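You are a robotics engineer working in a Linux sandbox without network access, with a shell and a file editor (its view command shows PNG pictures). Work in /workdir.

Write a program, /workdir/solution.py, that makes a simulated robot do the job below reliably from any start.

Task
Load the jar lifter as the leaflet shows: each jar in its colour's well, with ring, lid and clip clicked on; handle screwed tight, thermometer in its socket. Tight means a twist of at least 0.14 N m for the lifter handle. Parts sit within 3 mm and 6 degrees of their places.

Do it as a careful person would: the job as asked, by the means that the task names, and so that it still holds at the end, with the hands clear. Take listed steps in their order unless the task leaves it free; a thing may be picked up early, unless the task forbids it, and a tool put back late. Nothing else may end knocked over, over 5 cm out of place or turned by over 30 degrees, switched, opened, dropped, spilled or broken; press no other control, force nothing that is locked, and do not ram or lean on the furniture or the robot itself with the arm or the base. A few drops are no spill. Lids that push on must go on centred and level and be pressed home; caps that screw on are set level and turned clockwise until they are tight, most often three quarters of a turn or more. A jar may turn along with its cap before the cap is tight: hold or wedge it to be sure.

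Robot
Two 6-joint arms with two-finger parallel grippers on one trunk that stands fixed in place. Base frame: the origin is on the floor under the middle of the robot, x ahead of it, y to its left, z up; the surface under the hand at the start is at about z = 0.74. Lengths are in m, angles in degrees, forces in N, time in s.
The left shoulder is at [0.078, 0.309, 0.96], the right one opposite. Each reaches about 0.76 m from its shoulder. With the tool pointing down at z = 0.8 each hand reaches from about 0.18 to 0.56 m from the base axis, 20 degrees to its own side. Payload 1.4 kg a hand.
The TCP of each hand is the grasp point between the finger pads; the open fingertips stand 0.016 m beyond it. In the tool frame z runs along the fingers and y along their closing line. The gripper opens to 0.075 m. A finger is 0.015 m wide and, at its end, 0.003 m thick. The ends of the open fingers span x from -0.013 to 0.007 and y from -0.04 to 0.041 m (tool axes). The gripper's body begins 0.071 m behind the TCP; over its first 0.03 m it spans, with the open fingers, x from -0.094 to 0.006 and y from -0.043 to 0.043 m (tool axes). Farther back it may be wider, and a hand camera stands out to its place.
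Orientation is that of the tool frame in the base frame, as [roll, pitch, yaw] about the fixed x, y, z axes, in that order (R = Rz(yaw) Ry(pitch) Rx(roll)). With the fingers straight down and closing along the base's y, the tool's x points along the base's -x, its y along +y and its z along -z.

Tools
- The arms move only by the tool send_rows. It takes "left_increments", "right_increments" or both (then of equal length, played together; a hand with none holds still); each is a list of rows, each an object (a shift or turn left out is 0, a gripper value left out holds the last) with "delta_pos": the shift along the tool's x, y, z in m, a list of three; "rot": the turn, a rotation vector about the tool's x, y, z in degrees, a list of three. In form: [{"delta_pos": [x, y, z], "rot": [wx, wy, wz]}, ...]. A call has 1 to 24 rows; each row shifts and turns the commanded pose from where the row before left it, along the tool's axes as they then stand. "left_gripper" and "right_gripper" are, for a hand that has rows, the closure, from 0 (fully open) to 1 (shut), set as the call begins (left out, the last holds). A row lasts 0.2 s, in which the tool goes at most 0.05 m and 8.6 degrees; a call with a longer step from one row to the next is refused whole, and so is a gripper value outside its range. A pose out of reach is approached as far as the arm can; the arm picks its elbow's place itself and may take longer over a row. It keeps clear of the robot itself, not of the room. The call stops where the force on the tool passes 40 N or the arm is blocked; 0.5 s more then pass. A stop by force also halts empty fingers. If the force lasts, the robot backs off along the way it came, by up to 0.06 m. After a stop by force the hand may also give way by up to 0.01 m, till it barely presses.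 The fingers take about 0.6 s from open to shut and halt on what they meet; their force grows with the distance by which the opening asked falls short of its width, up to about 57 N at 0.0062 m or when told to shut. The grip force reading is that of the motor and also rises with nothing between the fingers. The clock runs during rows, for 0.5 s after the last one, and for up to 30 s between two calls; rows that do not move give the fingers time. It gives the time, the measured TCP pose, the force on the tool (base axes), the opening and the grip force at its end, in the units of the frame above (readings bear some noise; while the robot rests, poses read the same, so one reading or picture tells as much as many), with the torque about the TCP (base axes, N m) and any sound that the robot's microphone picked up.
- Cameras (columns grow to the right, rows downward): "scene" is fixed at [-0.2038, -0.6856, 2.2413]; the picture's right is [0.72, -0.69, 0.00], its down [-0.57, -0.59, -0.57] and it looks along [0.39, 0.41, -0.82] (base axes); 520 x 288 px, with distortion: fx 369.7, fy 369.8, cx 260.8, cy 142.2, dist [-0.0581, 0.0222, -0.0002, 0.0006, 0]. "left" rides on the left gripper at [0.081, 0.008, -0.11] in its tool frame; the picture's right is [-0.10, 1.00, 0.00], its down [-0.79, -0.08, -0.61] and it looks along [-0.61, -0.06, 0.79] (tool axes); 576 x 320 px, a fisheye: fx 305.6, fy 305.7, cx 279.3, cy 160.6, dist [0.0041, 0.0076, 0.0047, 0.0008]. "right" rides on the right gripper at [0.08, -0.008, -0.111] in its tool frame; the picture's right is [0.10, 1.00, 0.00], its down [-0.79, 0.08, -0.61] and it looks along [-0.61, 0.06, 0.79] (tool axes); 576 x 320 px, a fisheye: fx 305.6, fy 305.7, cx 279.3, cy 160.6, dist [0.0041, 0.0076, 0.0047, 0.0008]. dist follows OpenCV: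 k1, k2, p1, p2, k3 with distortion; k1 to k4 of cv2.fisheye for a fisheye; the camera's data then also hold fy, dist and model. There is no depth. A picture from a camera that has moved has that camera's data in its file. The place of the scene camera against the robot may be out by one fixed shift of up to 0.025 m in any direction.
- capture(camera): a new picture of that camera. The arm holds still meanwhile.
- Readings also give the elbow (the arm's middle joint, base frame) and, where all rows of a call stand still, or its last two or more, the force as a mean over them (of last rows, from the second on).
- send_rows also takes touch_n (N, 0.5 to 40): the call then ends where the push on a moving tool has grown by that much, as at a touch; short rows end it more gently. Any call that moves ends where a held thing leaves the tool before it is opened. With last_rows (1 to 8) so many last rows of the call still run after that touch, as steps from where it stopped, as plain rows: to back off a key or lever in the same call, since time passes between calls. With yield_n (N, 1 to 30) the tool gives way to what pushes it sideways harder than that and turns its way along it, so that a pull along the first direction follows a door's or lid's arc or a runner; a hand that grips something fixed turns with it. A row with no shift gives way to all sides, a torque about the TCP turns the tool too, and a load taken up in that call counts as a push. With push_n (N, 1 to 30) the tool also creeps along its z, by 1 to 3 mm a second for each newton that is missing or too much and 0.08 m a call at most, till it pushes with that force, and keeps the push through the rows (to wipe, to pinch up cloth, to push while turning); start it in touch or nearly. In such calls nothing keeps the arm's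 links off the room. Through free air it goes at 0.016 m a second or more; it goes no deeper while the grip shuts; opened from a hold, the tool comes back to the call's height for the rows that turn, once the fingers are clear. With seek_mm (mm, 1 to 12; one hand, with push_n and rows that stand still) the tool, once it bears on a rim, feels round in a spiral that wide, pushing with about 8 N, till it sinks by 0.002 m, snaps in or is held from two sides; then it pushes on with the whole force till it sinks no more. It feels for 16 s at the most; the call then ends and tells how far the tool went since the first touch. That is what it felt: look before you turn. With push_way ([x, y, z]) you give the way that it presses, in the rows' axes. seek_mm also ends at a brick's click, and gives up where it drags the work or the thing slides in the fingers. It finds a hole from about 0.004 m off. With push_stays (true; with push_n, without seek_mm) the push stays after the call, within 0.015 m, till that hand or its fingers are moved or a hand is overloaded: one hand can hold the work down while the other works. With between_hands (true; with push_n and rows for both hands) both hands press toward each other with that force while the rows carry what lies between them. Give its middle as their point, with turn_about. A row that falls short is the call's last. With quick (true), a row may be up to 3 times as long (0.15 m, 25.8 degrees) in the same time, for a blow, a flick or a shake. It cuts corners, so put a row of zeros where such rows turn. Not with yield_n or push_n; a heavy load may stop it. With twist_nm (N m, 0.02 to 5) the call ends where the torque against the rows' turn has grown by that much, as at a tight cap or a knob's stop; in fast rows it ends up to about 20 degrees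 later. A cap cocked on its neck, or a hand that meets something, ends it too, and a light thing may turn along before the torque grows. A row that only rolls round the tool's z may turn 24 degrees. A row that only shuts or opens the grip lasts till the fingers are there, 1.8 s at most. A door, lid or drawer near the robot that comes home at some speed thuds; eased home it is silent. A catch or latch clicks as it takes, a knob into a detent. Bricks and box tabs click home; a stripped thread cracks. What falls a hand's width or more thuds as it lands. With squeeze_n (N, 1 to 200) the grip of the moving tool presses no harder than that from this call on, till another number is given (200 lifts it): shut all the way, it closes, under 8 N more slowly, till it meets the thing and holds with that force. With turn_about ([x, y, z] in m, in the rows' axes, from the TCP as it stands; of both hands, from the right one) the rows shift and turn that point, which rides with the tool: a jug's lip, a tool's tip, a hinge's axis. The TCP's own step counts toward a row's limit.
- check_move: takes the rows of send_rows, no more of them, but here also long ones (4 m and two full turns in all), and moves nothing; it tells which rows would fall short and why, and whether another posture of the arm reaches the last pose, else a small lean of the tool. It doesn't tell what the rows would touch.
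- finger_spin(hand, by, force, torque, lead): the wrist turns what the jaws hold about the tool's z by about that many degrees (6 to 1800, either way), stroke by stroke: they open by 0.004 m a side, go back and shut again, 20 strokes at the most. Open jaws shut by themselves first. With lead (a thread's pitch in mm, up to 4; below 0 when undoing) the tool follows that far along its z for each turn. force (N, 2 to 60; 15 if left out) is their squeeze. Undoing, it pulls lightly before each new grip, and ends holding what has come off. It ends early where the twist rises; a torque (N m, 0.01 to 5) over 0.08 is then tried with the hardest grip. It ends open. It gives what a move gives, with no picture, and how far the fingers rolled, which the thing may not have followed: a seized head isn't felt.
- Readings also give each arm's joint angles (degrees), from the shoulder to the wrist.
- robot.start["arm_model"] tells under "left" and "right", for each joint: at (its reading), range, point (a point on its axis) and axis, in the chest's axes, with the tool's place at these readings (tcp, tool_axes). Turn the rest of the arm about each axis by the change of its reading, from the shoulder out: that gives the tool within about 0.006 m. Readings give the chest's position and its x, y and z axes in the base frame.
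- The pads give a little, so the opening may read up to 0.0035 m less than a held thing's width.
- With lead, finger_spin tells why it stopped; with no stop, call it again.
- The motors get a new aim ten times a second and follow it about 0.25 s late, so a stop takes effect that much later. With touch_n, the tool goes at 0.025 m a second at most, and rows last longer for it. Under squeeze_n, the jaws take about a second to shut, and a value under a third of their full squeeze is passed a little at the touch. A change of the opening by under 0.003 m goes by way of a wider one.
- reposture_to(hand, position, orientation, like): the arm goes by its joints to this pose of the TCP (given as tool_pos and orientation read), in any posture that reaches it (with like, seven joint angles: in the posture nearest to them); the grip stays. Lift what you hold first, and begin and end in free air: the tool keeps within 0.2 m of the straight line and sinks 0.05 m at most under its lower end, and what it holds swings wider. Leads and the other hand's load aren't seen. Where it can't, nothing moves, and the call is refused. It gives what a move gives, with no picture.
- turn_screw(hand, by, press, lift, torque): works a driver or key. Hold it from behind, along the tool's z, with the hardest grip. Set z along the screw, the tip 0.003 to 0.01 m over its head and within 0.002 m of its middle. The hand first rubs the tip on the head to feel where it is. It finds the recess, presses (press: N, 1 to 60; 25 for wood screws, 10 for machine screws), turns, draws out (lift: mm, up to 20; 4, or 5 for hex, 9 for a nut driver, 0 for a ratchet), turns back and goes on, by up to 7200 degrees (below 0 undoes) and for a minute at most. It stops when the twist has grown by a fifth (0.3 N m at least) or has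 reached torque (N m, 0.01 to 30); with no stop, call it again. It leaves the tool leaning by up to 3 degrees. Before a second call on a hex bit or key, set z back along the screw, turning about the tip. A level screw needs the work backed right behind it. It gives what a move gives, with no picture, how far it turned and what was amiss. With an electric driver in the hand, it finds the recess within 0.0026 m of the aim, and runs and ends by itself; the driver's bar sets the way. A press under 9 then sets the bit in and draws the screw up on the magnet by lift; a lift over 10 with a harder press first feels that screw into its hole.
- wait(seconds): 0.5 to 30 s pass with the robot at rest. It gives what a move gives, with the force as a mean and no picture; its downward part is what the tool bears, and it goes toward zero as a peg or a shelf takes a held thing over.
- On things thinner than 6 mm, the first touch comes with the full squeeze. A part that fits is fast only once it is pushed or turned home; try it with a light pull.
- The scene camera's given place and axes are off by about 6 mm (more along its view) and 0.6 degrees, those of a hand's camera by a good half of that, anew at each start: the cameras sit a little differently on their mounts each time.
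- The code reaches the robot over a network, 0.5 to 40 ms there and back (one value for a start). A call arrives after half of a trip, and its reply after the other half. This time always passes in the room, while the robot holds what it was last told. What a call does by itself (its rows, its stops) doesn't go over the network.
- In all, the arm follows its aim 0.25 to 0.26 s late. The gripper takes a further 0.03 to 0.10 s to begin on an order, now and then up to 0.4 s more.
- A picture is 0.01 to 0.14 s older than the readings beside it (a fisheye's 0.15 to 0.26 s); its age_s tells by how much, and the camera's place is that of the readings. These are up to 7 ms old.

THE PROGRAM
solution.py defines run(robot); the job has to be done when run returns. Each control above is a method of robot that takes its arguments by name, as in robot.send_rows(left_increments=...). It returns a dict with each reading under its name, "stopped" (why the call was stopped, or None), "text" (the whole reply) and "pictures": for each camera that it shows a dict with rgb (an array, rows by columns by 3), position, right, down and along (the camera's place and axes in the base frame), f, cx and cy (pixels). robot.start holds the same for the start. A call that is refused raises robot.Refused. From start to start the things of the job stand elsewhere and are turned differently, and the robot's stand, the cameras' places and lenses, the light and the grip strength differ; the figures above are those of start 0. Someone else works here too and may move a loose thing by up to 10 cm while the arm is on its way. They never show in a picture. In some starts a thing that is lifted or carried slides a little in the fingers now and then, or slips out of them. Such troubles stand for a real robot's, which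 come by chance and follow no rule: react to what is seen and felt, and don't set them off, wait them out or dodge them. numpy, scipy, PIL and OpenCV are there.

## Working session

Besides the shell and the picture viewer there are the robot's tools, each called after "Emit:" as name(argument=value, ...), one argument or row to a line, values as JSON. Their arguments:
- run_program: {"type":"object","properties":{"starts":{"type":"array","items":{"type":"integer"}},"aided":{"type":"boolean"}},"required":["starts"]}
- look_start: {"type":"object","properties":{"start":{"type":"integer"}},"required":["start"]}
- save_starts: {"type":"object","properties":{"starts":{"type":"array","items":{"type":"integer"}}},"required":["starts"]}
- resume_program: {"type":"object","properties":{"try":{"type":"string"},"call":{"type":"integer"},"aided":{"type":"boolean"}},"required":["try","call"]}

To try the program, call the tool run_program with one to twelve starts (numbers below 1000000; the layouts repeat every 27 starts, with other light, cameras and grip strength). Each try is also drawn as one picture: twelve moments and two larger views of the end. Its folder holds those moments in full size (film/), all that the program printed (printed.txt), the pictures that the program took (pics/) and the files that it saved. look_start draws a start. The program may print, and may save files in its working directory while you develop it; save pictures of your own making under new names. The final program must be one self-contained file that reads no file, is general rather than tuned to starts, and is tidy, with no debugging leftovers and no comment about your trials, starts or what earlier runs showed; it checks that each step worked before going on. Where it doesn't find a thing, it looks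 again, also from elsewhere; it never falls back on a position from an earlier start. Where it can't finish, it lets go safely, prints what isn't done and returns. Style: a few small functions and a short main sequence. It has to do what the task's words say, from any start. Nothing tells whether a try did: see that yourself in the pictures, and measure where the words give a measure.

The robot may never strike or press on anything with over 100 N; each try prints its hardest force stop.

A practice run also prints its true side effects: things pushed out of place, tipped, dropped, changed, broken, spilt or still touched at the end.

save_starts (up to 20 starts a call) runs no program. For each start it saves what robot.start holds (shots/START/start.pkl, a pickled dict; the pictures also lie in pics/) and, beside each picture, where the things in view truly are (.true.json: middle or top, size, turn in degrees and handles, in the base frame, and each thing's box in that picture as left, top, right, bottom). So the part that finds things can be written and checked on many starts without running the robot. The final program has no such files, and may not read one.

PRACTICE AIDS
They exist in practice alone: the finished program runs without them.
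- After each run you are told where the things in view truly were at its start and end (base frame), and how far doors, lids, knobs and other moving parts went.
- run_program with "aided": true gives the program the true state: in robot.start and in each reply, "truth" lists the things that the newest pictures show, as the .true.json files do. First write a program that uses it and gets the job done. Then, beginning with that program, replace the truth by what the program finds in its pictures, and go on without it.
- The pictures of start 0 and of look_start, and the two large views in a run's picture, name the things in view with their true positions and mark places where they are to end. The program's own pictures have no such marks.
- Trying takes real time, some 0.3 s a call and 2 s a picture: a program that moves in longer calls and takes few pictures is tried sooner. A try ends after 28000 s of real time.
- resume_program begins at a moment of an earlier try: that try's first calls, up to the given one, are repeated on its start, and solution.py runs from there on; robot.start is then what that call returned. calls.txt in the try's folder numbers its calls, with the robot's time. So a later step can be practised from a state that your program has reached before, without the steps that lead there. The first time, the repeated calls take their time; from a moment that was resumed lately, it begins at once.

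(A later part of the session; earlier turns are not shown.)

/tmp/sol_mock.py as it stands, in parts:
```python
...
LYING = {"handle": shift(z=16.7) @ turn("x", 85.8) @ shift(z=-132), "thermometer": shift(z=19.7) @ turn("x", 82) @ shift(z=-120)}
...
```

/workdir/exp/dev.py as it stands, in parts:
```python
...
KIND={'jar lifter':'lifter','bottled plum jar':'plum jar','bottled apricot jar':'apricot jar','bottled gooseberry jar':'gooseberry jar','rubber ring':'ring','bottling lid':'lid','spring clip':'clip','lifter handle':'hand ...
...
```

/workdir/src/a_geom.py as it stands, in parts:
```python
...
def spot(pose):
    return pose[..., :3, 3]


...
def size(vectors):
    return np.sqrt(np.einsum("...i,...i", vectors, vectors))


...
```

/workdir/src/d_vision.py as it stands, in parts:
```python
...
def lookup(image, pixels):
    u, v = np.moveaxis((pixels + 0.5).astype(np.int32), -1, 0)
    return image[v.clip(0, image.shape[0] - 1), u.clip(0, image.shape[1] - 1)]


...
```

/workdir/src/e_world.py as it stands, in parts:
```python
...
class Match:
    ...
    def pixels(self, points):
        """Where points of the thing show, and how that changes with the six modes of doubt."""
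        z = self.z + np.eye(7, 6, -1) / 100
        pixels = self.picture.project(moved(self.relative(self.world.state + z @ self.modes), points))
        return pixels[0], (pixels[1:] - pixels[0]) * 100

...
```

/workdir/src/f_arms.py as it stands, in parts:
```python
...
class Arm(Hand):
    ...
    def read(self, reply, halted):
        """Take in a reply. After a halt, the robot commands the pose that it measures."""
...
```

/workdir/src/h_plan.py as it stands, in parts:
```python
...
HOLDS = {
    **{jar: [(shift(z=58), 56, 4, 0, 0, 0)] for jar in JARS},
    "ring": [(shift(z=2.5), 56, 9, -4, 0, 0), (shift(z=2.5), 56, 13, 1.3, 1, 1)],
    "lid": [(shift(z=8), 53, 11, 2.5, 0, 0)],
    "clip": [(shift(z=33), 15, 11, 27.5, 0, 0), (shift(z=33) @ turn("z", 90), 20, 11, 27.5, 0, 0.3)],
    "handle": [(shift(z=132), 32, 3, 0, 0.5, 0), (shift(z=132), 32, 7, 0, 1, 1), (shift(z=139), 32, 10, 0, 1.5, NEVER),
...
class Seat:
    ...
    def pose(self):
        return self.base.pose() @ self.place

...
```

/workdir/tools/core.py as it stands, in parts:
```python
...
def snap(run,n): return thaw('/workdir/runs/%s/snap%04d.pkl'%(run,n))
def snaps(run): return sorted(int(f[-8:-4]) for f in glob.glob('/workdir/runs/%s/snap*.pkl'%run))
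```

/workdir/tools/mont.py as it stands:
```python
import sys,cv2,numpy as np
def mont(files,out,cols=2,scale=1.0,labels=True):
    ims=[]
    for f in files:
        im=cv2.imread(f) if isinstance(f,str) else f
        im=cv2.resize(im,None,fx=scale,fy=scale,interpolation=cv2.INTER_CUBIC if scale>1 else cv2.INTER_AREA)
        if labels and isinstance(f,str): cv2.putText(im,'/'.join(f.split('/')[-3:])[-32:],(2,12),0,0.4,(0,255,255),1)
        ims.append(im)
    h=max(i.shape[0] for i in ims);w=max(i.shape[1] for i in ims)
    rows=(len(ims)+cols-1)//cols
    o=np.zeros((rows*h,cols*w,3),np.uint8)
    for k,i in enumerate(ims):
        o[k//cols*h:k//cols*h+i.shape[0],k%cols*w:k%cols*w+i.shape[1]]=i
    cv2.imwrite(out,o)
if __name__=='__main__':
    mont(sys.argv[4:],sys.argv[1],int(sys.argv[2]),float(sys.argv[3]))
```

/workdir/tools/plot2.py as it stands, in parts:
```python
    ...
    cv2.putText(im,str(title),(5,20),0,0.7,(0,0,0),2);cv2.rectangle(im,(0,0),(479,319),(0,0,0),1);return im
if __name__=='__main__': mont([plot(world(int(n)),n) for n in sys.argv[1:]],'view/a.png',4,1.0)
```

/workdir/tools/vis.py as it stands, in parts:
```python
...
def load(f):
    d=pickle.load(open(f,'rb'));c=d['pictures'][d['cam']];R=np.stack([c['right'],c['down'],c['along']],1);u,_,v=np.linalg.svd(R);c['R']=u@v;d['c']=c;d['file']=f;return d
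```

Emit:
run_program(
  starts=[1,2,3,8,15,18,22,24,25,26],
  aided=true,
)

```text
start 1: the program ran to its end; ended at 980 s after 455 calls; force stops 0; side effects: none; picture: runs/029_start1/film.png
truly, at the start (base frame, m): jar lifter middle [0.556, -0.007, 0.761], turned -89.0 degrees; bottled plum jar middle [0.508, 0.175, 0.781], turned -108.0 degrees; rubber ring middle [0.424, -0.17, 0.762], turned -89.0 degrees; bottling lid middle [0.215, -0.184, 0.747], turned 131.0 degrees; bottled apricot jar middle [0.395, 0.272, 0.781], turned 90.0 degrees; rubber ring middle [0.425, -0.256, 0.762], turned -89.0 degrees; bottling lid middle [0.34, -0.013, 0.747], turned -89.0 degrees; bottled gooseberry jar middle [0.51, 0.362, 0.781], turned 163.0 degrees; rubber ring middle [0.426, -0.342, 0.762], turned -89.0 degrees; bottling lid middle [0.611, -0.355, 0.747], turned -54.0 degrees; bottling thermometer middle [0.519, -0.181, 0.752], turned 33.0 degrees; spring clip middle [0.503, 0.263, 0.759], turned 14.0 degrees; spring clip middle [0.359, 0.105, 0.759], turned 137.0 degrees; spring clip middle [0.61, 0.221, 0.759], turned 117.0 degrees; lifter handle middle [0.67, 0.145, 0.752], turned 165.0 degrees; ring board middle [0.425, -0.256, 0.752], turned -89.0 degrees
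truly, at the end (base frame, m): jar lifter middle [0.332, 0.005, 0.761], turned -83.0 degrees; bottled plum jar middle [0.508, 0.175, 0.781], turned -108.0 degrees; rubber ring middle [0.426, -0.17, 0.762], turned -90.0 degrees; bottling lid middle [0.215, -0.184, 0.747], turned 131.0 degrees; bottled apricot jar middle [0.39, 0.276, 0.781], turned 103.0 degrees; rubber ring middle [0.426, -0.255, 0.762], turned -89.0 degrees; bottling lid middle [0.382, -0.265, 0.76], turned -42.0 degrees; bottled gooseberry jar middle [0.445, 0.252, 0.781], turned 77.0 degrees; rubber ring middle [0.395, -0.149, 0.757], turned -54.0 degrees; bottling lid middle [0.356, 0.042, 0.769], turned 29.0 degrees; bottling thermometer middle [0.519, -0.181, 0.752], turned 33.0 degrees; spring clip middle [0.412, 0.133, 0.759], turned -36.0 degrees; spring clip middle [0.533, 0.27, 0.749], turned 125.0 degrees; spring clip middle [0.627, 0.224, 0.759], turned 81.0 degrees; lifter handle middle [0.67, 0.145, 0.752], turned 165.0 degrees; ring board middle [0.425, -0.256, 0.752], turned -89.0 degrees

start 2: the program ran to its end; ended at 798 s after 361 calls; force stops 0; side effects: none; picture: runs/029_start2/film.png
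truly, at the start (base frame, m): jar lifter middle [0.453, 0.019, 0.761], turned -88.0 degrees; bottled plum jar middle [0.342, 0.225, 0.781], turned 174.0 degrees; rubber ring middle [0.458, -0.142, 0.762], turned -91.0 degrees; bottling lid middle [0.571, -0.442, 0.747], turned -5.0 degrees; bottled apricot jar middle [0.635, 0.275, 0.781], turned -125.0 degrees; rubber ring middle [0.456, -0.228, 0.762], turned -91.0 degrees; bottling lid middle [0.612, -0.365, 0.747], turned -93.0 degrees; bottled gooseberry jar middle [0.463, 0.285, 0.781], turned -17.0 degrees; rubber ring middle [0.454, -0.314, 0.762], turned -91.0 degrees; bottling lid middle [0.541, -0.262, 0.747], turned 87.0 degrees; bottling thermometer middle [0.65, -0.059, 0.752], turned -149.0 degrees; spring clip middle [0.339, -0.175, 0.759], turned 78.0 degrees; spring clip middle [0.45, 0.19, 0.759], turned 107.0 degrees; spring clip middle [0.622, 0.143, 0.759], turned -8.0 degrees; lifter handle middle [0.7, -0.271, 0.752], turned -179.0 degrees; ring board middle [0.456, -0.228, 0.752], turned -91.0 degrees
truly, at the end (base frame, m): jar lifter middle [0.326, 0.002, 0.761], turned -85.0 degrees; bottled plum jar middle [0.342, 0.225, 0.781], turned 174.0 degrees; rubber ring middle [0.458, -0.142, 0.762], turned -91.0 degrees; bottling lid middle [0.45, -0.038, 0.747], turned -64.0 degrees; bottled apricot jar middle [0.521, 0.112, 0.781], turned -153.0 degrees; rubber ring middle [0.456, -0.228, 0.762], turned -91.0 degrees; bottling lid middle [0.612, -0.365, 0.747], turned -93.0 degrees; bottled gooseberry jar middle [0.463, 0.285, 0.781], turned -17.0 degrees; rubber ring middle [0.389, -0.07, 0.754], turned -172.0 degrees; bottling lid middle [0.493, -0.136, 0.762], turned 97.0 degrees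; bottling thermometer middle [0.65, -0.059, 0.752], turned -149.0 degrees; spring clip middle [0.354, -0.215, 0.749], turned -94.0 degrees; spring clip middle [0.398, 0.13, 0.759], turned 102.0 degrees; spring clip middle [0.622, 0.143, 0.759], turned -8.0 degrees; lifter handle middle [0.7, -0.271, 0.752], turned -179.0 degrees

start 3: the program ran to its end; ended at 974 s after 451 calls; force stops 0; side effects: none; picture: runs/029_start3/film.png
truly, at the start (base frame, m): jar lifter middle [0.548, -0.045, 0.761], turned -92.0 degrees; bottled plum jar middle [0.366, 0.407, 0.781], turned -46.0 degrees; rubber ring middle [0.35, -0.184, 0.762], turned -92.0 degrees; bottling lid middle [0.373, -0.01, 0.747], turned -89.0 degrees; bottled apricot jar middle [0.338, 0.079, 0.781], turned -104.0 degrees; rubber ring middle [0.348, -0.27, 0.762], turned -92.0 degrees; bottling lid middle [0.448, -0.482, 0.747], turned -46.0 degrees; bottled gooseberry jar middle [0.573, 0.139, 0.781], turned -165.0 degrees; rubber ring middle [0.346, -0.356, 0.762], turned -92.0 degrees; bottling lid middle [0.628, -0.396, 0.747], turned 58.0 degrees; bottling thermometer middle [0.338, -0.508, 0.752], turned -86.0 degrees; spring clip middle [0.586, 0.212, 0.759], turned -5.0 degrees; spring clip middle [0.5, 0.272, 0.759], turned -161.0 degrees; spring clip middle [0.347, 0.21, 0.759], turned 3.0 degrees; lifter handle middle [0.662, -0.276, 0.752], turned 145.0 degrees; ring board middle [0.348, -0.27, 0.752], turned -92.0 degrees
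truly, at the end (base frame, m): jar lifter middle [0.329, -0.01, 0.761], turned -98.0 degrees; bottled plum jar middle [0.376, 0.177, 0.781], turned -77.0 degrees; rubber ring middle [0.35, -0.184, 0.762], turned -92.0 degrees; bottling lid middle [0.396, -0.09, 0.756], turned -133.0 degrees; bottled apricot jar middle [0.344, 0.287, 0.781], turned 154.0 degrees; rubber ring middle [0.348, -0.27, 0.762], turned -92.0 degrees; bottling lid middle [0.456, -0.134, 0.747], turned 14.0 degrees; bottled gooseberry jar middle [0.573, 0.139, 0.781], turned -165.0 degrees; rubber ring middle [0.393, -0.106, 0.759], turned -97.0 degrees; bottling lid middle [0.628, -0.396, 0.747], turned 58.0 degrees; bottling thermometer middle [0.338, -0.508, 0.752], turned -86.0 degrees; spring clip middle [0.586, 0.212, 0.759], turned -5.0 degrees; spring clip middle [0.361, 0.046, 0.761], turned -101.0 degrees; spring clip middle [0.408, 0.049, 0.765], turned -97.0 degrees; lifter handle middle [0.662, -0.276, 0.752], turned 145.0 degrees; ring board middle [0.348, -0.27, 0.752], turned -92.0 degrees

start 8: the program ran to its end; ended at 799 s after 359 calls; force stops 0; side effects: none; picture: runs/029_start8/film.png
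truly, at the start (base frame, m): jar lifter middle [0.46, -0.1, 0.761], turned -90.0 degrees; bottled plum jar middle [0.412, 0.078, 0.781], turned 49.0 degrees; rubber ring middle [0.331, -0.295, 0.762], turned -94.0 degrees; bottling lid middle [0.656, -0.056, 0.747], turned -147.0 degrees; bottled apricot jar middle [0.509, 0.1, 0.781], turned 109.0 degrees; rubber ring middle [0.325, -0.38, 0.762], turned -94.0 degrees; bottling lid middle [0.493, -0.525, 0.747], turned -95.0 degrees; bottled gooseberry jar middle [0.474, 0.369, 0.781], turned 24.0 degrees; rubber ring middle [0.319, -0.466, 0.762], turned -94.0 degrees; bottling lid middle [0.533, -0.382, 0.747], turned -99.0 degrees; bottling thermometer middle [0.43, -0.365, 0.752], turned -113.0 degrees; spring clip middle [0.62, -0.176, 0.759], turned -38.0 degrees; spring clip middle [0.223, 0.103, 0.759], turned -92.0 degrees; spring clip middle [0.628, 0.153, 0.759], turned -154.0 degrees; lifter handle middle [0.637, 0.029, 0.759], turned 179.0 degrees; ring board middle [0.325, -0.38, 0.752], turned -94.0 degrees
truly, at the end (base frame, m): jar lifter middle [0.322, -0.037, 0.761], turned -95.0 degrees; bottled plum jar middle [0.412, 0.078, 0.781], turned 49.0 degrees; rubber ring middle [0.331, -0.295, 0.762], turned -94.0 degrees; bottling lid middle [0.656, -0.056, 0.747], turned -147.0 degrees; bottled apricot jar middle [0.509, 0.1, 0.781], turned 109.0 degrees; rubber ring middle [0.325, -0.38, 0.762], turned -94.0 degrees; bottling lid middle [0.426, -0.238, 0.747], turned -56.0 degrees; bottled gooseberry jar middle [0.401, -0.022, 0.809], turned -48.0 degrees; rubber ring middle [0.382, -0.165, 0.742], turned -98.0 degrees; bottling lid middle [0.512, -0.244, 0.747], turned -81.0 degrees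; bottling thermometer middle [0.43, -0.365, 0.752], turned -113.0 degrees; spring clip middle [0.565, -0.059, 0.749], turned 13.0 degrees; spring clip middle [0.223, 0.103, 0.759], turned -92.0 degrees; spring clip middle [0.534, 0.05, 0.749], turned -168.0 degrees; lifter handle middle [0.637, 0.029, 0.759], turned 179.0 degrees; ring board middle [0.325, -0.38, 0.752], turned -94.0 degrees

start 15: the program ran to its end; ended at 992 s after 443 calls; force stops 0; side effects: none; picture: runs/029_start15/film.png
truly, at the start (base frame, m): jar lifter middle [0.46, 0.1, 0.761], turned -90.0 degrees; bottled plum jar middle [0.501, 0.289, 0.781], turned 142.0 degrees; rubber ring middle [0.435, -0.069, 0.762], turned -90.0 degrees; bottling lid middle [0.286, -0.128, 0.747], turned -71.0 degrees; bottled apricot jar middle [0.508, 0.553, 0.781], turned -100.0 degrees; rubber ring middle [0.435, -0.155, 0.762], turned -90.0 degrees; bottling lid middle [0.602, -0.238, 0.747], turned -92.0 degrees; bottled gooseberry jar middle [0.421, 0.421, 0.781], turned 89.0 degrees; rubber ring middle [0.435, -0.241, 0.762], turned -90.0 degrees; bottling lid middle [0.727, -0.124, 0.747], turned 67.0 degrees; bottling thermometer middle [0.651, 0.007, 0.752], turned -138.0 degrees; spring clip middle [0.605, 0.191, 0.759], turned 105.0 degrees; spring clip middle [0.302, 0.262, 0.759], turned 110.0 degrees; spring clip middle [0.556, 0.377, 0.759], turned 80.0 degrees; lifter handle middle [0.551, -0.041, 0.752], turned 119.0 degrees; ring board middle [0.435, -0.155, 0.752], turned -90.0 degrees
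truly, at the end (base frame, m): jar lifter middle [0.297, 0.024, 0.761], turned -77.0 degrees; bottled plum jar middle [0.501, 0.289, 0.781], turned 142.0 degrees; rubber ring middle [0.435, -0.069, 0.762], turned -91.0 degrees; bottling lid middle [0.357, 0.036, 0.759], turned 32.0 degrees; bottled apricot jar middle [0.508, 0.553, 0.781], turned -100.0 degrees; rubber ring middle [0.434, -0.155, 0.762], turned -90.0 degrees; bottling lid middle [0.524, -0.146, 0.747], turned -74.0 degrees; bottled gooseberry jar middle [0.385, 0.253, 0.768], turned 135.0 degrees; rubber ring middle [0.409, -0.069, 0.76], turned -114.0 degrees; bottling lid middle [0.727, -0.124, 0.747], turned 67.0 degrees; bottling thermometer middle [0.651, 0.007, 0.752], turned -138.0 degrees; spring clip middle [0.605, 0.191, 0.759], turned 105.0 degrees; spring clip middle [0.273, 0.262, 0.749], turned -178.0 degrees; spring clip middle [0.425, 0.068, 0.759], turned 82.0 degrees; lifter handle middle [0.551, -0.041, 0.752], turned 119.0 degrees

start 18: the program ran to its end; ended at 1001 s after 448 calls; force stops 0; side effects: none; picture: runs/029_start18/film.png
truly, at the start (base frame, m): jar lifter middle [0.455, 0.116, 0.761], turned -90.0 degrees; bottled plum jar middle [0.616, 0.191, 0.781], turned -26.0 degrees; rubber ring middle [0.425, -0.041, 0.762], turned -94.0 degrees; bottling lid middle [0.529, -0.164, 0.747], turned 117.0 degrees; bottled apricot jar middle [0.314, 0.383, 0.781], turned 30.0 degrees; rubber ring middle [0.42, -0.127, 0.762], turned -94.0 degrees; bottling lid middle [0.521, -0.294, 0.747], turned 77.0 degrees; bottled gooseberry jar middle [0.484, 0.275, 0.781], turned -90.0 degrees; rubber ring middle [0.415, -0.212, 0.762], turned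 -94.0 degrees; bottling lid middle [0.734, -0.248, 0.747], turned 94.0 degrees; bottling thermometer middle [0.401, -0.375, 0.752], turned 30.0 degrees; spring clip middle [0.442, 0.36, 0.759], turned 153.0 degrees; spring clip middle [0.618, 0.296, 0.759], turned -56.0 degrees; spring clip middle [0.557, 0.389, 0.759], turned 99.0 degrees; lifter handle middle [0.684, -0.002, 0.752], turned 51.0 degrees; ring board middle [0.42, -0.127, 0.752], turned -94.0 degrees
truly, at the end (base frame, m): jar lifter middle [0.265, 0.013, 0.761], turned -63.0 degrees; bottled plum jar middle [0.616, 0.191, 0.781], turned -26.0 degrees; rubber ring middle [0.425, -0.041, 0.762], turned -94.0 degrees; bottling lid middle [0.424, -0.029, 0.771], turned 132.0 degrees; bottled apricot jar middle [0.358, 0.268, 0.781], turned 15.0 degrees; rubber ring middle [0.42, -0.127, 0.762], turned -94.0 degrees; bottling lid middle [0.414, -0.129, 0.771], turned 99.0 degrees; bottled gooseberry jar middle [0.484, 0.275, 0.781], turned -90.0 degrees; rubber ring middle [0.343, -0.108, 0.742], turned -128.0 degrees; bottling lid middle [0.734, -0.248, 0.747], turned 94.0 degrees; bottling thermometer middle [0.401, -0.375, 0.752], turned 30.0 degrees; spring clip middle [0.546, 0.195, 0.759], turned 141.0 degrees; spring clip middle [0.618, 0.296, 0.759], turned -56.0 degrees; spring clip middle [0.364, 0.062, 0.759], turned 113.0 degrees; lifter handle middle [0.684, -0.002, 0.752], turned 51.0 degrees

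start 22: the program ran to its end; ended at 860 s after 360 calls; force stops 0; side effects: none; picture: runs/029_start22/film.png
truly, at the start (base frame, m): jar lifter middle [0.455, 0.012, 0.761], turned -1.0 degrees; bottled plum jar middle [0.305, 0.336, 0.781], turned -176.0 degrees; rubber ring middle [0.331, -0.19, 0.762], turned -72.0 degrees; bottling lid middle [0.503, -0.202, 0.747], turned -22.0 degrees; bottled apricot jar middle [0.493, 0.32, 0.781], turned 119.0 degrees; rubber ring middle [0.357, -0.272, 0.762], turned -72.0 degrees; bottling lid middle [0.653, -0.029, 0.747], turned -175.0 degrees; bottled gooseberry jar middle [0.655, 0.072, 0.781], turned -8.0 degrees; rubber ring middle [0.384, -0.354, 0.762], turned -72.0 degrees; bottling lid middle [0.559, -0.338, 0.747], turned 29.0 degrees; bottling thermometer middle [0.767, -0.22, 0.752], turned -11.0 degrees; spring clip middle [0.43, 0.455, 0.759], turned -106.0 degrees; spring clip middle [0.646, 0.21, 0.759], turned 127.0 degrees; spring clip middle [0.57, 0.396, 0.759], turned 163.0 degrees; lifter handle middle [0.559, -0.127, 0.752], turned -76.0 degrees; ring board middle [0.357, -0.272, 0.752], turned -72.0 degrees
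truly, at the end (base frame, m): jar lifter middle [0.377, -0.012, 0.761], turned -33.0 degrees; bottled plum jar middle [0.4, 0.143, 0.781], turned 164.0 degrees; rubber ring middle [0.336, -0.135, 0.747], turned -54.0 degrees; bottling lid middle [0.422, -0.007, 0.769], turned -48.0 degrees; bottled apricot jar middle [0.493, 0.32, 0.781], turned 119.0 degrees; rubber ring middle [0.357, -0.272, 0.762], turned -72.0 degrees; bottling lid middle [0.653, -0.029, 0.747], turned -175.0 degrees; bottled gooseberry jar middle [0.655, 0.072, 0.781], turned -8.0 degrees; rubber ring middle [0.384, -0.354, 0.762], turned -72.0 degrees; bottling lid middle [0.489, -0.157, 0.764], turned -95.0 degrees; bottling thermometer middle [0.767, -0.22, 0.752], turned -11.0 degrees; spring clip middle [0.508, 0.148, 0.749], turned 168.0 degrees; spring clip middle [0.646, 0.21, 0.759], turned 127.0 degrees; spring clip middle [0.538, -0.02, 0.759], turned 71.0 degrees; lifter handle middle [0.559, -0.128, 0.752], turned -75.0 degrees; ring board middle [0.357, -0.272, 0.752], turned -72.0 degrees

start 24: the program ran to its end; ended at 820 s after 365 calls; force stops 0; side effects: none; picture: runs/029_start24/film.png
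truly, at the start (base frame, m): jar lifter middle [0.457, -0.011, 0.761], turned 93.0 degrees; bottled plum jar middle [0.306, 0.146, 0.781], turned -112.0 degrees; rubber ring middle [0.444, -0.223, 0.762], turned -88.0 degrees; bottling lid middle [0.458, -0.504, 0.747], turned 101.0 degrees; bottled apricot jar middle [0.429, 0.195, 0.781], turned 112.0 degrees; rubber ring middle [0.447, -0.309, 0.762], turned -88.0 degrees; bottling lid middle [0.269, -0.383, 0.747], turned 142.0 degrees; bottled gooseberry jar middle [0.571, 0.256, 0.781], turned -2.0 degrees; rubber ring middle [0.451, -0.395, 0.762], turned -88.0 degrees; bottling lid middle [0.577, -0.376, 0.747], turned -64.0 degrees; bottling thermometer middle [0.64, -0.14, 0.752], turned -143.0 degrees; spring clip middle [0.599, 0.126, 0.759], turned 165.0 degrees; spring clip middle [0.465, 0.403, 0.759], turned -107.0 degrees; spring clip middle [0.459, 0.307, 0.759], turned -26.0 degrees; lifter handle middle [0.711, -0.309, 0.752], turned -18.0 degrees; ring board middle [0.447, -0.309, 0.752], turned -88.0 degrees
truly, at the end (base frame, m): jar lifter middle [0.332, -0.013, 0.761], turned 105.0 degrees; bottled plum jar middle [0.138, -0.295, 0.768], turned -132.0 degrees; rubber ring middle [0.444, -0.223, 0.762], turned -88.0 degrees; bottling lid middle [0.426, -0.103, 0.747], turned 153.0 degrees; bottled apricot jar middle [0.429, 0.195, 0.781], turned 112.0 degrees; rubber ring middle [0.447, -0.309, 0.762], turned -88.0 degrees; bottling lid middle [0.348, -0.248, 0.747], turned 158.0 degrees; bottled gooseberry jar middle [0.571, 0.256, 0.781], turned -2.0 degrees; rubber ring middle [0.392, -0.012, 0.778], turned -54.0 degrees; bottling lid middle [0.577, -0.376, 0.747], turned -64.0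 degrees; bottling thermometer middle [0.64, -0.14, 0.752], turned -143.0 degrees; spring clip middle [0.599, 0.126, 0.759], turned 165.0 degrees; spring clip middle [0.514, 0.354, 0.759], turned 166.0 degrees; spring clip middle [0.51, 0.16, 0.749], turned 112.0 degrees; lifter handle middle [0.711, -0.309, 0.752], turned -18.0 degrees; ring board middle [0.447, -0.309, 0.752], turned -88.0 degrees

start 25: the program ran to its end; ended at 989 s after 442 calls; force stops 0; side effects: none; picture: runs/029_start25/film.png
truly, at the start (base frame, m): jar lifter middle [0.465, -0.005, 0.761], turned 93.0 degrees; bottled plum jar middle [0.474, 0.334, 0.781], turned -103.0 degrees; rubber ring middle [0.485, -0.169, 0.762], turned -90.0 degrees; bottling lid middle [0.58, -0.288, 0.747], turned -167.0 degrees; bottled apricot jar middle [0.486, 0.208, 0.781], turned 7.0 degrees; rubber ring middle [0.485, -0.255, 0.762], turned -90.0 degrees; bottling lid middle [0.645, -0.046, 0.747], turned -25.0 degrees; bottled gooseberry jar middle [0.722, 0.253, 0.781], turned -79.0 degrees; rubber ring middle [0.485, -0.341, 0.762], turned -90.0 degrees; bottling lid middle [0.396, -0.32, 0.747], turned -47.0 degrees; bottling thermometer middle [0.77, -0.25, 0.752], turned 3.0 degrees; spring clip middle [0.577, 0.165, 0.759], turned 97.0 degrees; spring clip middle [0.657, 0.141, 0.759], turned 66.0 degrees; spring clip middle [0.561, 0.31, 0.759], turned -50.0 degrees; lifter handle middle [0.563, -0.355, 0.752], turned 25.0 degrees; ring board middle [0.485, -0.255, 0.752], turned -90.0 degrees
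truly, at the end (base frame, m): jar lifter middle [0.346, 0.006, 0.761], turned 100.0 degrees; bottled plum jar middle [0.474, 0.334, 0.781], turned -103.0 degrees; rubber ring middle [0.485, -0.17, 0.762], turned -90.0 degrees; bottling lid middle [0.491, -0.127, 0.761], turned 162.0 degrees; bottled apricot jar middle [0.484, 0.213, 0.781], turned 2.0 degrees; rubber ring middle [0.484, -0.255, 0.762], turned -90.0 degrees; bottling lid middle [0.645, -0.046, 0.747], turned -25.0 degrees; bottled gooseberry jar middle [0.485, 0.1, 0.768], turned -119.0 degrees; rubber ring middle [0.379, -0.127, 0.742], turned 131.0 degrees; bottling lid middle [0.425, -0.153, 0.752], turned 50.0 degrees; bottling thermometer middle [0.77, -0.25, 0.752], turned 3.0 degrees; spring clip middle [0.419, 0.034, 0.776], turned 99.0 degrees; spring clip middle [0.657, 0.141, 0.759], turned 66.0 degrees; spring clip middle [0.417, 0.106, 0.749], turned 128.0 degrees; lifter handle middle [0.563, -0.355, 0.752], turned 25.0 degrees; ring board middle [0.484, -0.255, 0.752], turned -90.0 degrees

start 26: the program ran to its end; ended at 773 s after 321 calls; force stops 0; side effects: none; picture: runs/029_start26/film.png
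truly, at the start (base frame, m): jar lifter middle [0.43, 0.117, 0.761], turned -81.0 degrees; bottled plum jar middle [0.622, 0.014, 0.781], turned -174.0 degrees; rubber ring middle [0.435, -0.069, 0.762], turned -90.0 degrees; bottling lid middle [0.616, 0.172, 0.747], turned 48.0 degrees; bottled apricot jar middle [0.533, 0.548, 0.781], turned 42.0 degrees; rubber ring middle [0.435, -0.155, 0.762], turned -90.0 degrees; bottling lid middle [0.29, -0.164, 0.747], turned -153.0 degrees; bottled gooseberry jar middle [0.247, 0.21, 0.781], turned 138.0 degrees; rubber ring middle [0.434, -0.242, 0.762], turned -89.0 degrees; bottling lid middle [0.571, -0.266, 0.747], turned 1.0 degrees; bottling thermometer middle [0.431, -0.221, 0.774], turned 94.0 degrees; spring clip middle [0.389, 0.355, 0.759], turned -43.0 degrees; spring clip middle [0.502, 0.407, 0.759], turned 145.0 degrees; spring clip middle [0.579, 0.288, 0.759], turned -140.0 degrees; lifter handle middle [0.551, -0.145, 0.752], turned -106.0 degrees; ring board middle [0.435, -0.155, 0.752], turned -90.0 degrees
truly, at the end (base frame, m): jar lifter middle [0.307, 0.039, 0.761], turned -81.0 degrees; bottled plum jar middle [0.622, 0.014, 0.781], turned -174.0 degrees; rubber ring middle [0.435, -0.069, 0.762], turned -90.0 degrees; bottling lid middle [0.616, 0.172, 0.747], turned 48.0 degrees; bottled apricot jar middle [0.446, 0.518, 0.781], turned 45.0 degrees; rubber ring middle [0.407, -0.031, 0.761], turned -55.0 degrees; bottling lid middle [0.346, -0.061, 0.756], turned -90.0 degrees; bottled gooseberry jar middle [0.247, 0.21, 0.781], turned 138.0 degrees; rubber ring middle [0.434, -0.242, 0.762], turned -89.0 degrees; bottling lid middle [0.35, -0.028, 0.769], turned 46.0 degrees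; bottling thermometer middle [0.43, -0.221, 0.773], turned 94.0 degrees; spring clip middle [0.302, 0.025, 0.771], turned 67.0 degrees; spring clip middle [0.424, 0.115, 0.759], turned 109.0 degrees; spring clip middle [0.579, 0.288, 0.759], turned -140.0 degrees; lifter handle middle [0.551, -0.145, 0.752], turned -106.0 degrees
```

```bash
cd /workdir
cat > tools/drops.py <<'E'
exec(open('/workdir/tools/core.py').read())
import re
def final(run):
    L=open('/workdir/runs/%s/log.txt'%run).read().split('\n');i=[k for k,l in enumerate(L) if 'FINAL' in l][0];n0=int(L[i][1:].split(']')[0])
    S=[n for n in snaps(run) if n>n0];T=[]
    for n in S[::-1]:
        for t in pickle.load(gzip.open('/workdir/runs/%s/snap%04d.pkl'%(run,n)))['truth']:
            if t['name'] in KIND and not any(o['name']==t['name'] and np.allclose(o['centre'],t['centre'],atol=.012) for o in T): T.append(t)
    return S,T,L[i:]
if __name__=='__main__':
  for r in sorted(glob.glob('runs/029*')):
    S,T,L=final(r[5:]);print(r[14:],len(S),end=': ')
    for t in T:
        k=KIND[t['name']];z=[round(1000*x-740) for x in t['foot_top_z']]
        if k in HOLDS and k not in LYING and (t['tilt']>1 or z[0] not in(0,20)): print(k[:4],[round(1000*x) for x in t['centre'][:2]],z,'t%d'%t['tilt'],end='; ')
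    print('\n    missing',[l.split()[2] for l in L[-8:] if ' F ' in l])
E
python3 tools/drops.py; grep -h SETBACK runs/029*/log.txt
```

```text
1 29: lid [382, -265] [-6, 46] t32; ring [395, -149] [-4, 37] t33; lid [356, 42] [9, 49] t22; clip [533, 270] [0, 18] t90; 
    missing ['clip0', 'lid1', 'clip0', 'lid1', 'clip0']
15 30: lid [357, 36] [12, 27] t180; goos [385, 253] [-9, 65] t90; ring [409, -69] [-7, 46] t40; clip [273, 262] [0, 18] t90; 
    missing ['gooseberry', 'lid1', 'clip0', 'gooseberry', 'lid1', 'clip0']
18 28: lid [424, -29] [24, 39] t0; lid [414, -129] [24, 39] t0; clip [546, 195] [0, 38] t180; 
    missing ['clip2', 'ring2', 'ring0', 'lid0', 'lid1', 'clip2']
2 27: lid [450, -38] [0, 15] t180; ring [389, -70] [-5, 32] t25; lid [493, -136] [-1, 45] t37; clip [354, -215] [0, 18] t90; 
    missing ['clip0', 'lid2', 'clip0', 'lid2', 'clip0']
22 29: ring [336, -135] [-2, 16] t11; lid [422, -7] [9, 49] t22; lid [489, -157] [-8, 55] t44; clip [508, 148] [0, 18] t90; clip [538, -20] [0, 38] t180; 
    missing ['clip1', 'clip0', 'lid1', 'handle', 'clip1', 'clip0']
24 29: plum [138, -295] [-4, 60] t90; ring [392, -12] [26, 50] t17; clip [514, 354] [0, 38] t180; clip [510, 160] [0, 18] t90; 
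    missing ['clip0', 'plum', 'clip0', 'plum', 'clip0']
25 30: lid [491, -127] [-4, 46] t141; goos [485, 100] [-4, 60] t90; lid [425, -153] [-2, 25] t9; clip [419, 34] [12, 60] t9; clip [417, 106] [0, 18] t90; 
    missing ['gooseberry', 'clip2', 'gooseberry', 'clip2']
26 30: ring [407, -31] [12, 30] t14; lid [346, -61] [-3, 34] t19; lid [350, -28] [9, 49] t22; clip [302, 25] [12, 50] t0; 
    missing ['clip0', 'lid2', 'clip0', 'lid2', 'clip0']
3 29: lid [396, -90] [-1, 34] t21; ring [393, -106] [-4, 43] t41; clip [361, 46] [12, 30] t90; clip [408, 49] [0, 50] t11; 
    missing ['lid1', 'clip0', 'lid1', 'clip0']
8 27: goos [401, -22] [28, 111] t0; clip [565, -59] [0, 18] t90; clip [534, 50] [0, 18] t90; 
    missing ['clip1', 'clip2', 'clip1', 'clip2']
[90] SETBACK haul the fingers missed the lifter
[232] SETBACK pick the apricot jar is not where it was
[232] SETBACK the apricot jar is not where it was
```

```bash
cd /workdir && cat > /tmp/c.py <<'E'
exec(open('/workdir/tools/drops.py').read().split("if __name__")[0])
ims=[]
for st,k,xy in [(2,'lid',(450,-38)),(15,'lid',(357,36)),(25,'lid',(491,-127)),(8,'lid',(426,-238)),(22,'lid',(489,-157)),(2,'clip',(354,-215)),(8,'clip',(534,50)),(3,'clip',(361,46)),(24,'clip',(514,354)),(25,'gooseberry jar',(485,100))]:
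    run='029_start%d'%st;S,T,_=final(run);t=min((t for t in T if KIND[t['name']]==k),key=lambda t:size(np.array(t['centre'][:2])*1000-xy));c=np.array(t['centre'])*1000-[0,0,740]
    V=[]
    for n in S[:10]:
        w,a,p,_=snap(run,n);off=spot(w.lifter.pose())*[1,1,0]-np.array([x for x in T if x['name']=='jar lifter'][0]['centre'])*[1000,1000,0];px=p.pixels((c+off)[None])[0]
        if lookup(p.free,px): V.append((size(c-spot(p.camera)),n,p,px))
    for d,n,p,px in (sorted(V)*2)[:2]:
        s=190/(100*305/d);im=cv2.warpAffine(p.data['rgb'][...,::-1].copy(),np.array([[-s,0,95+s*px[0]],[0,-s,95+s*px[1]]]),(190,190),flags=cv2.INTER_CUBIC);cv2.putText(im,'%d %s t%d d%d n%d'%(st,k[:4],t['tilt'],d,len(V)),(2,12),0,.42,(0,255,255),1);ims.append(im)
mont(ims,'view/a.png',7,1)
E
python3 /tmp/c.py
```

```text
(no output)
```

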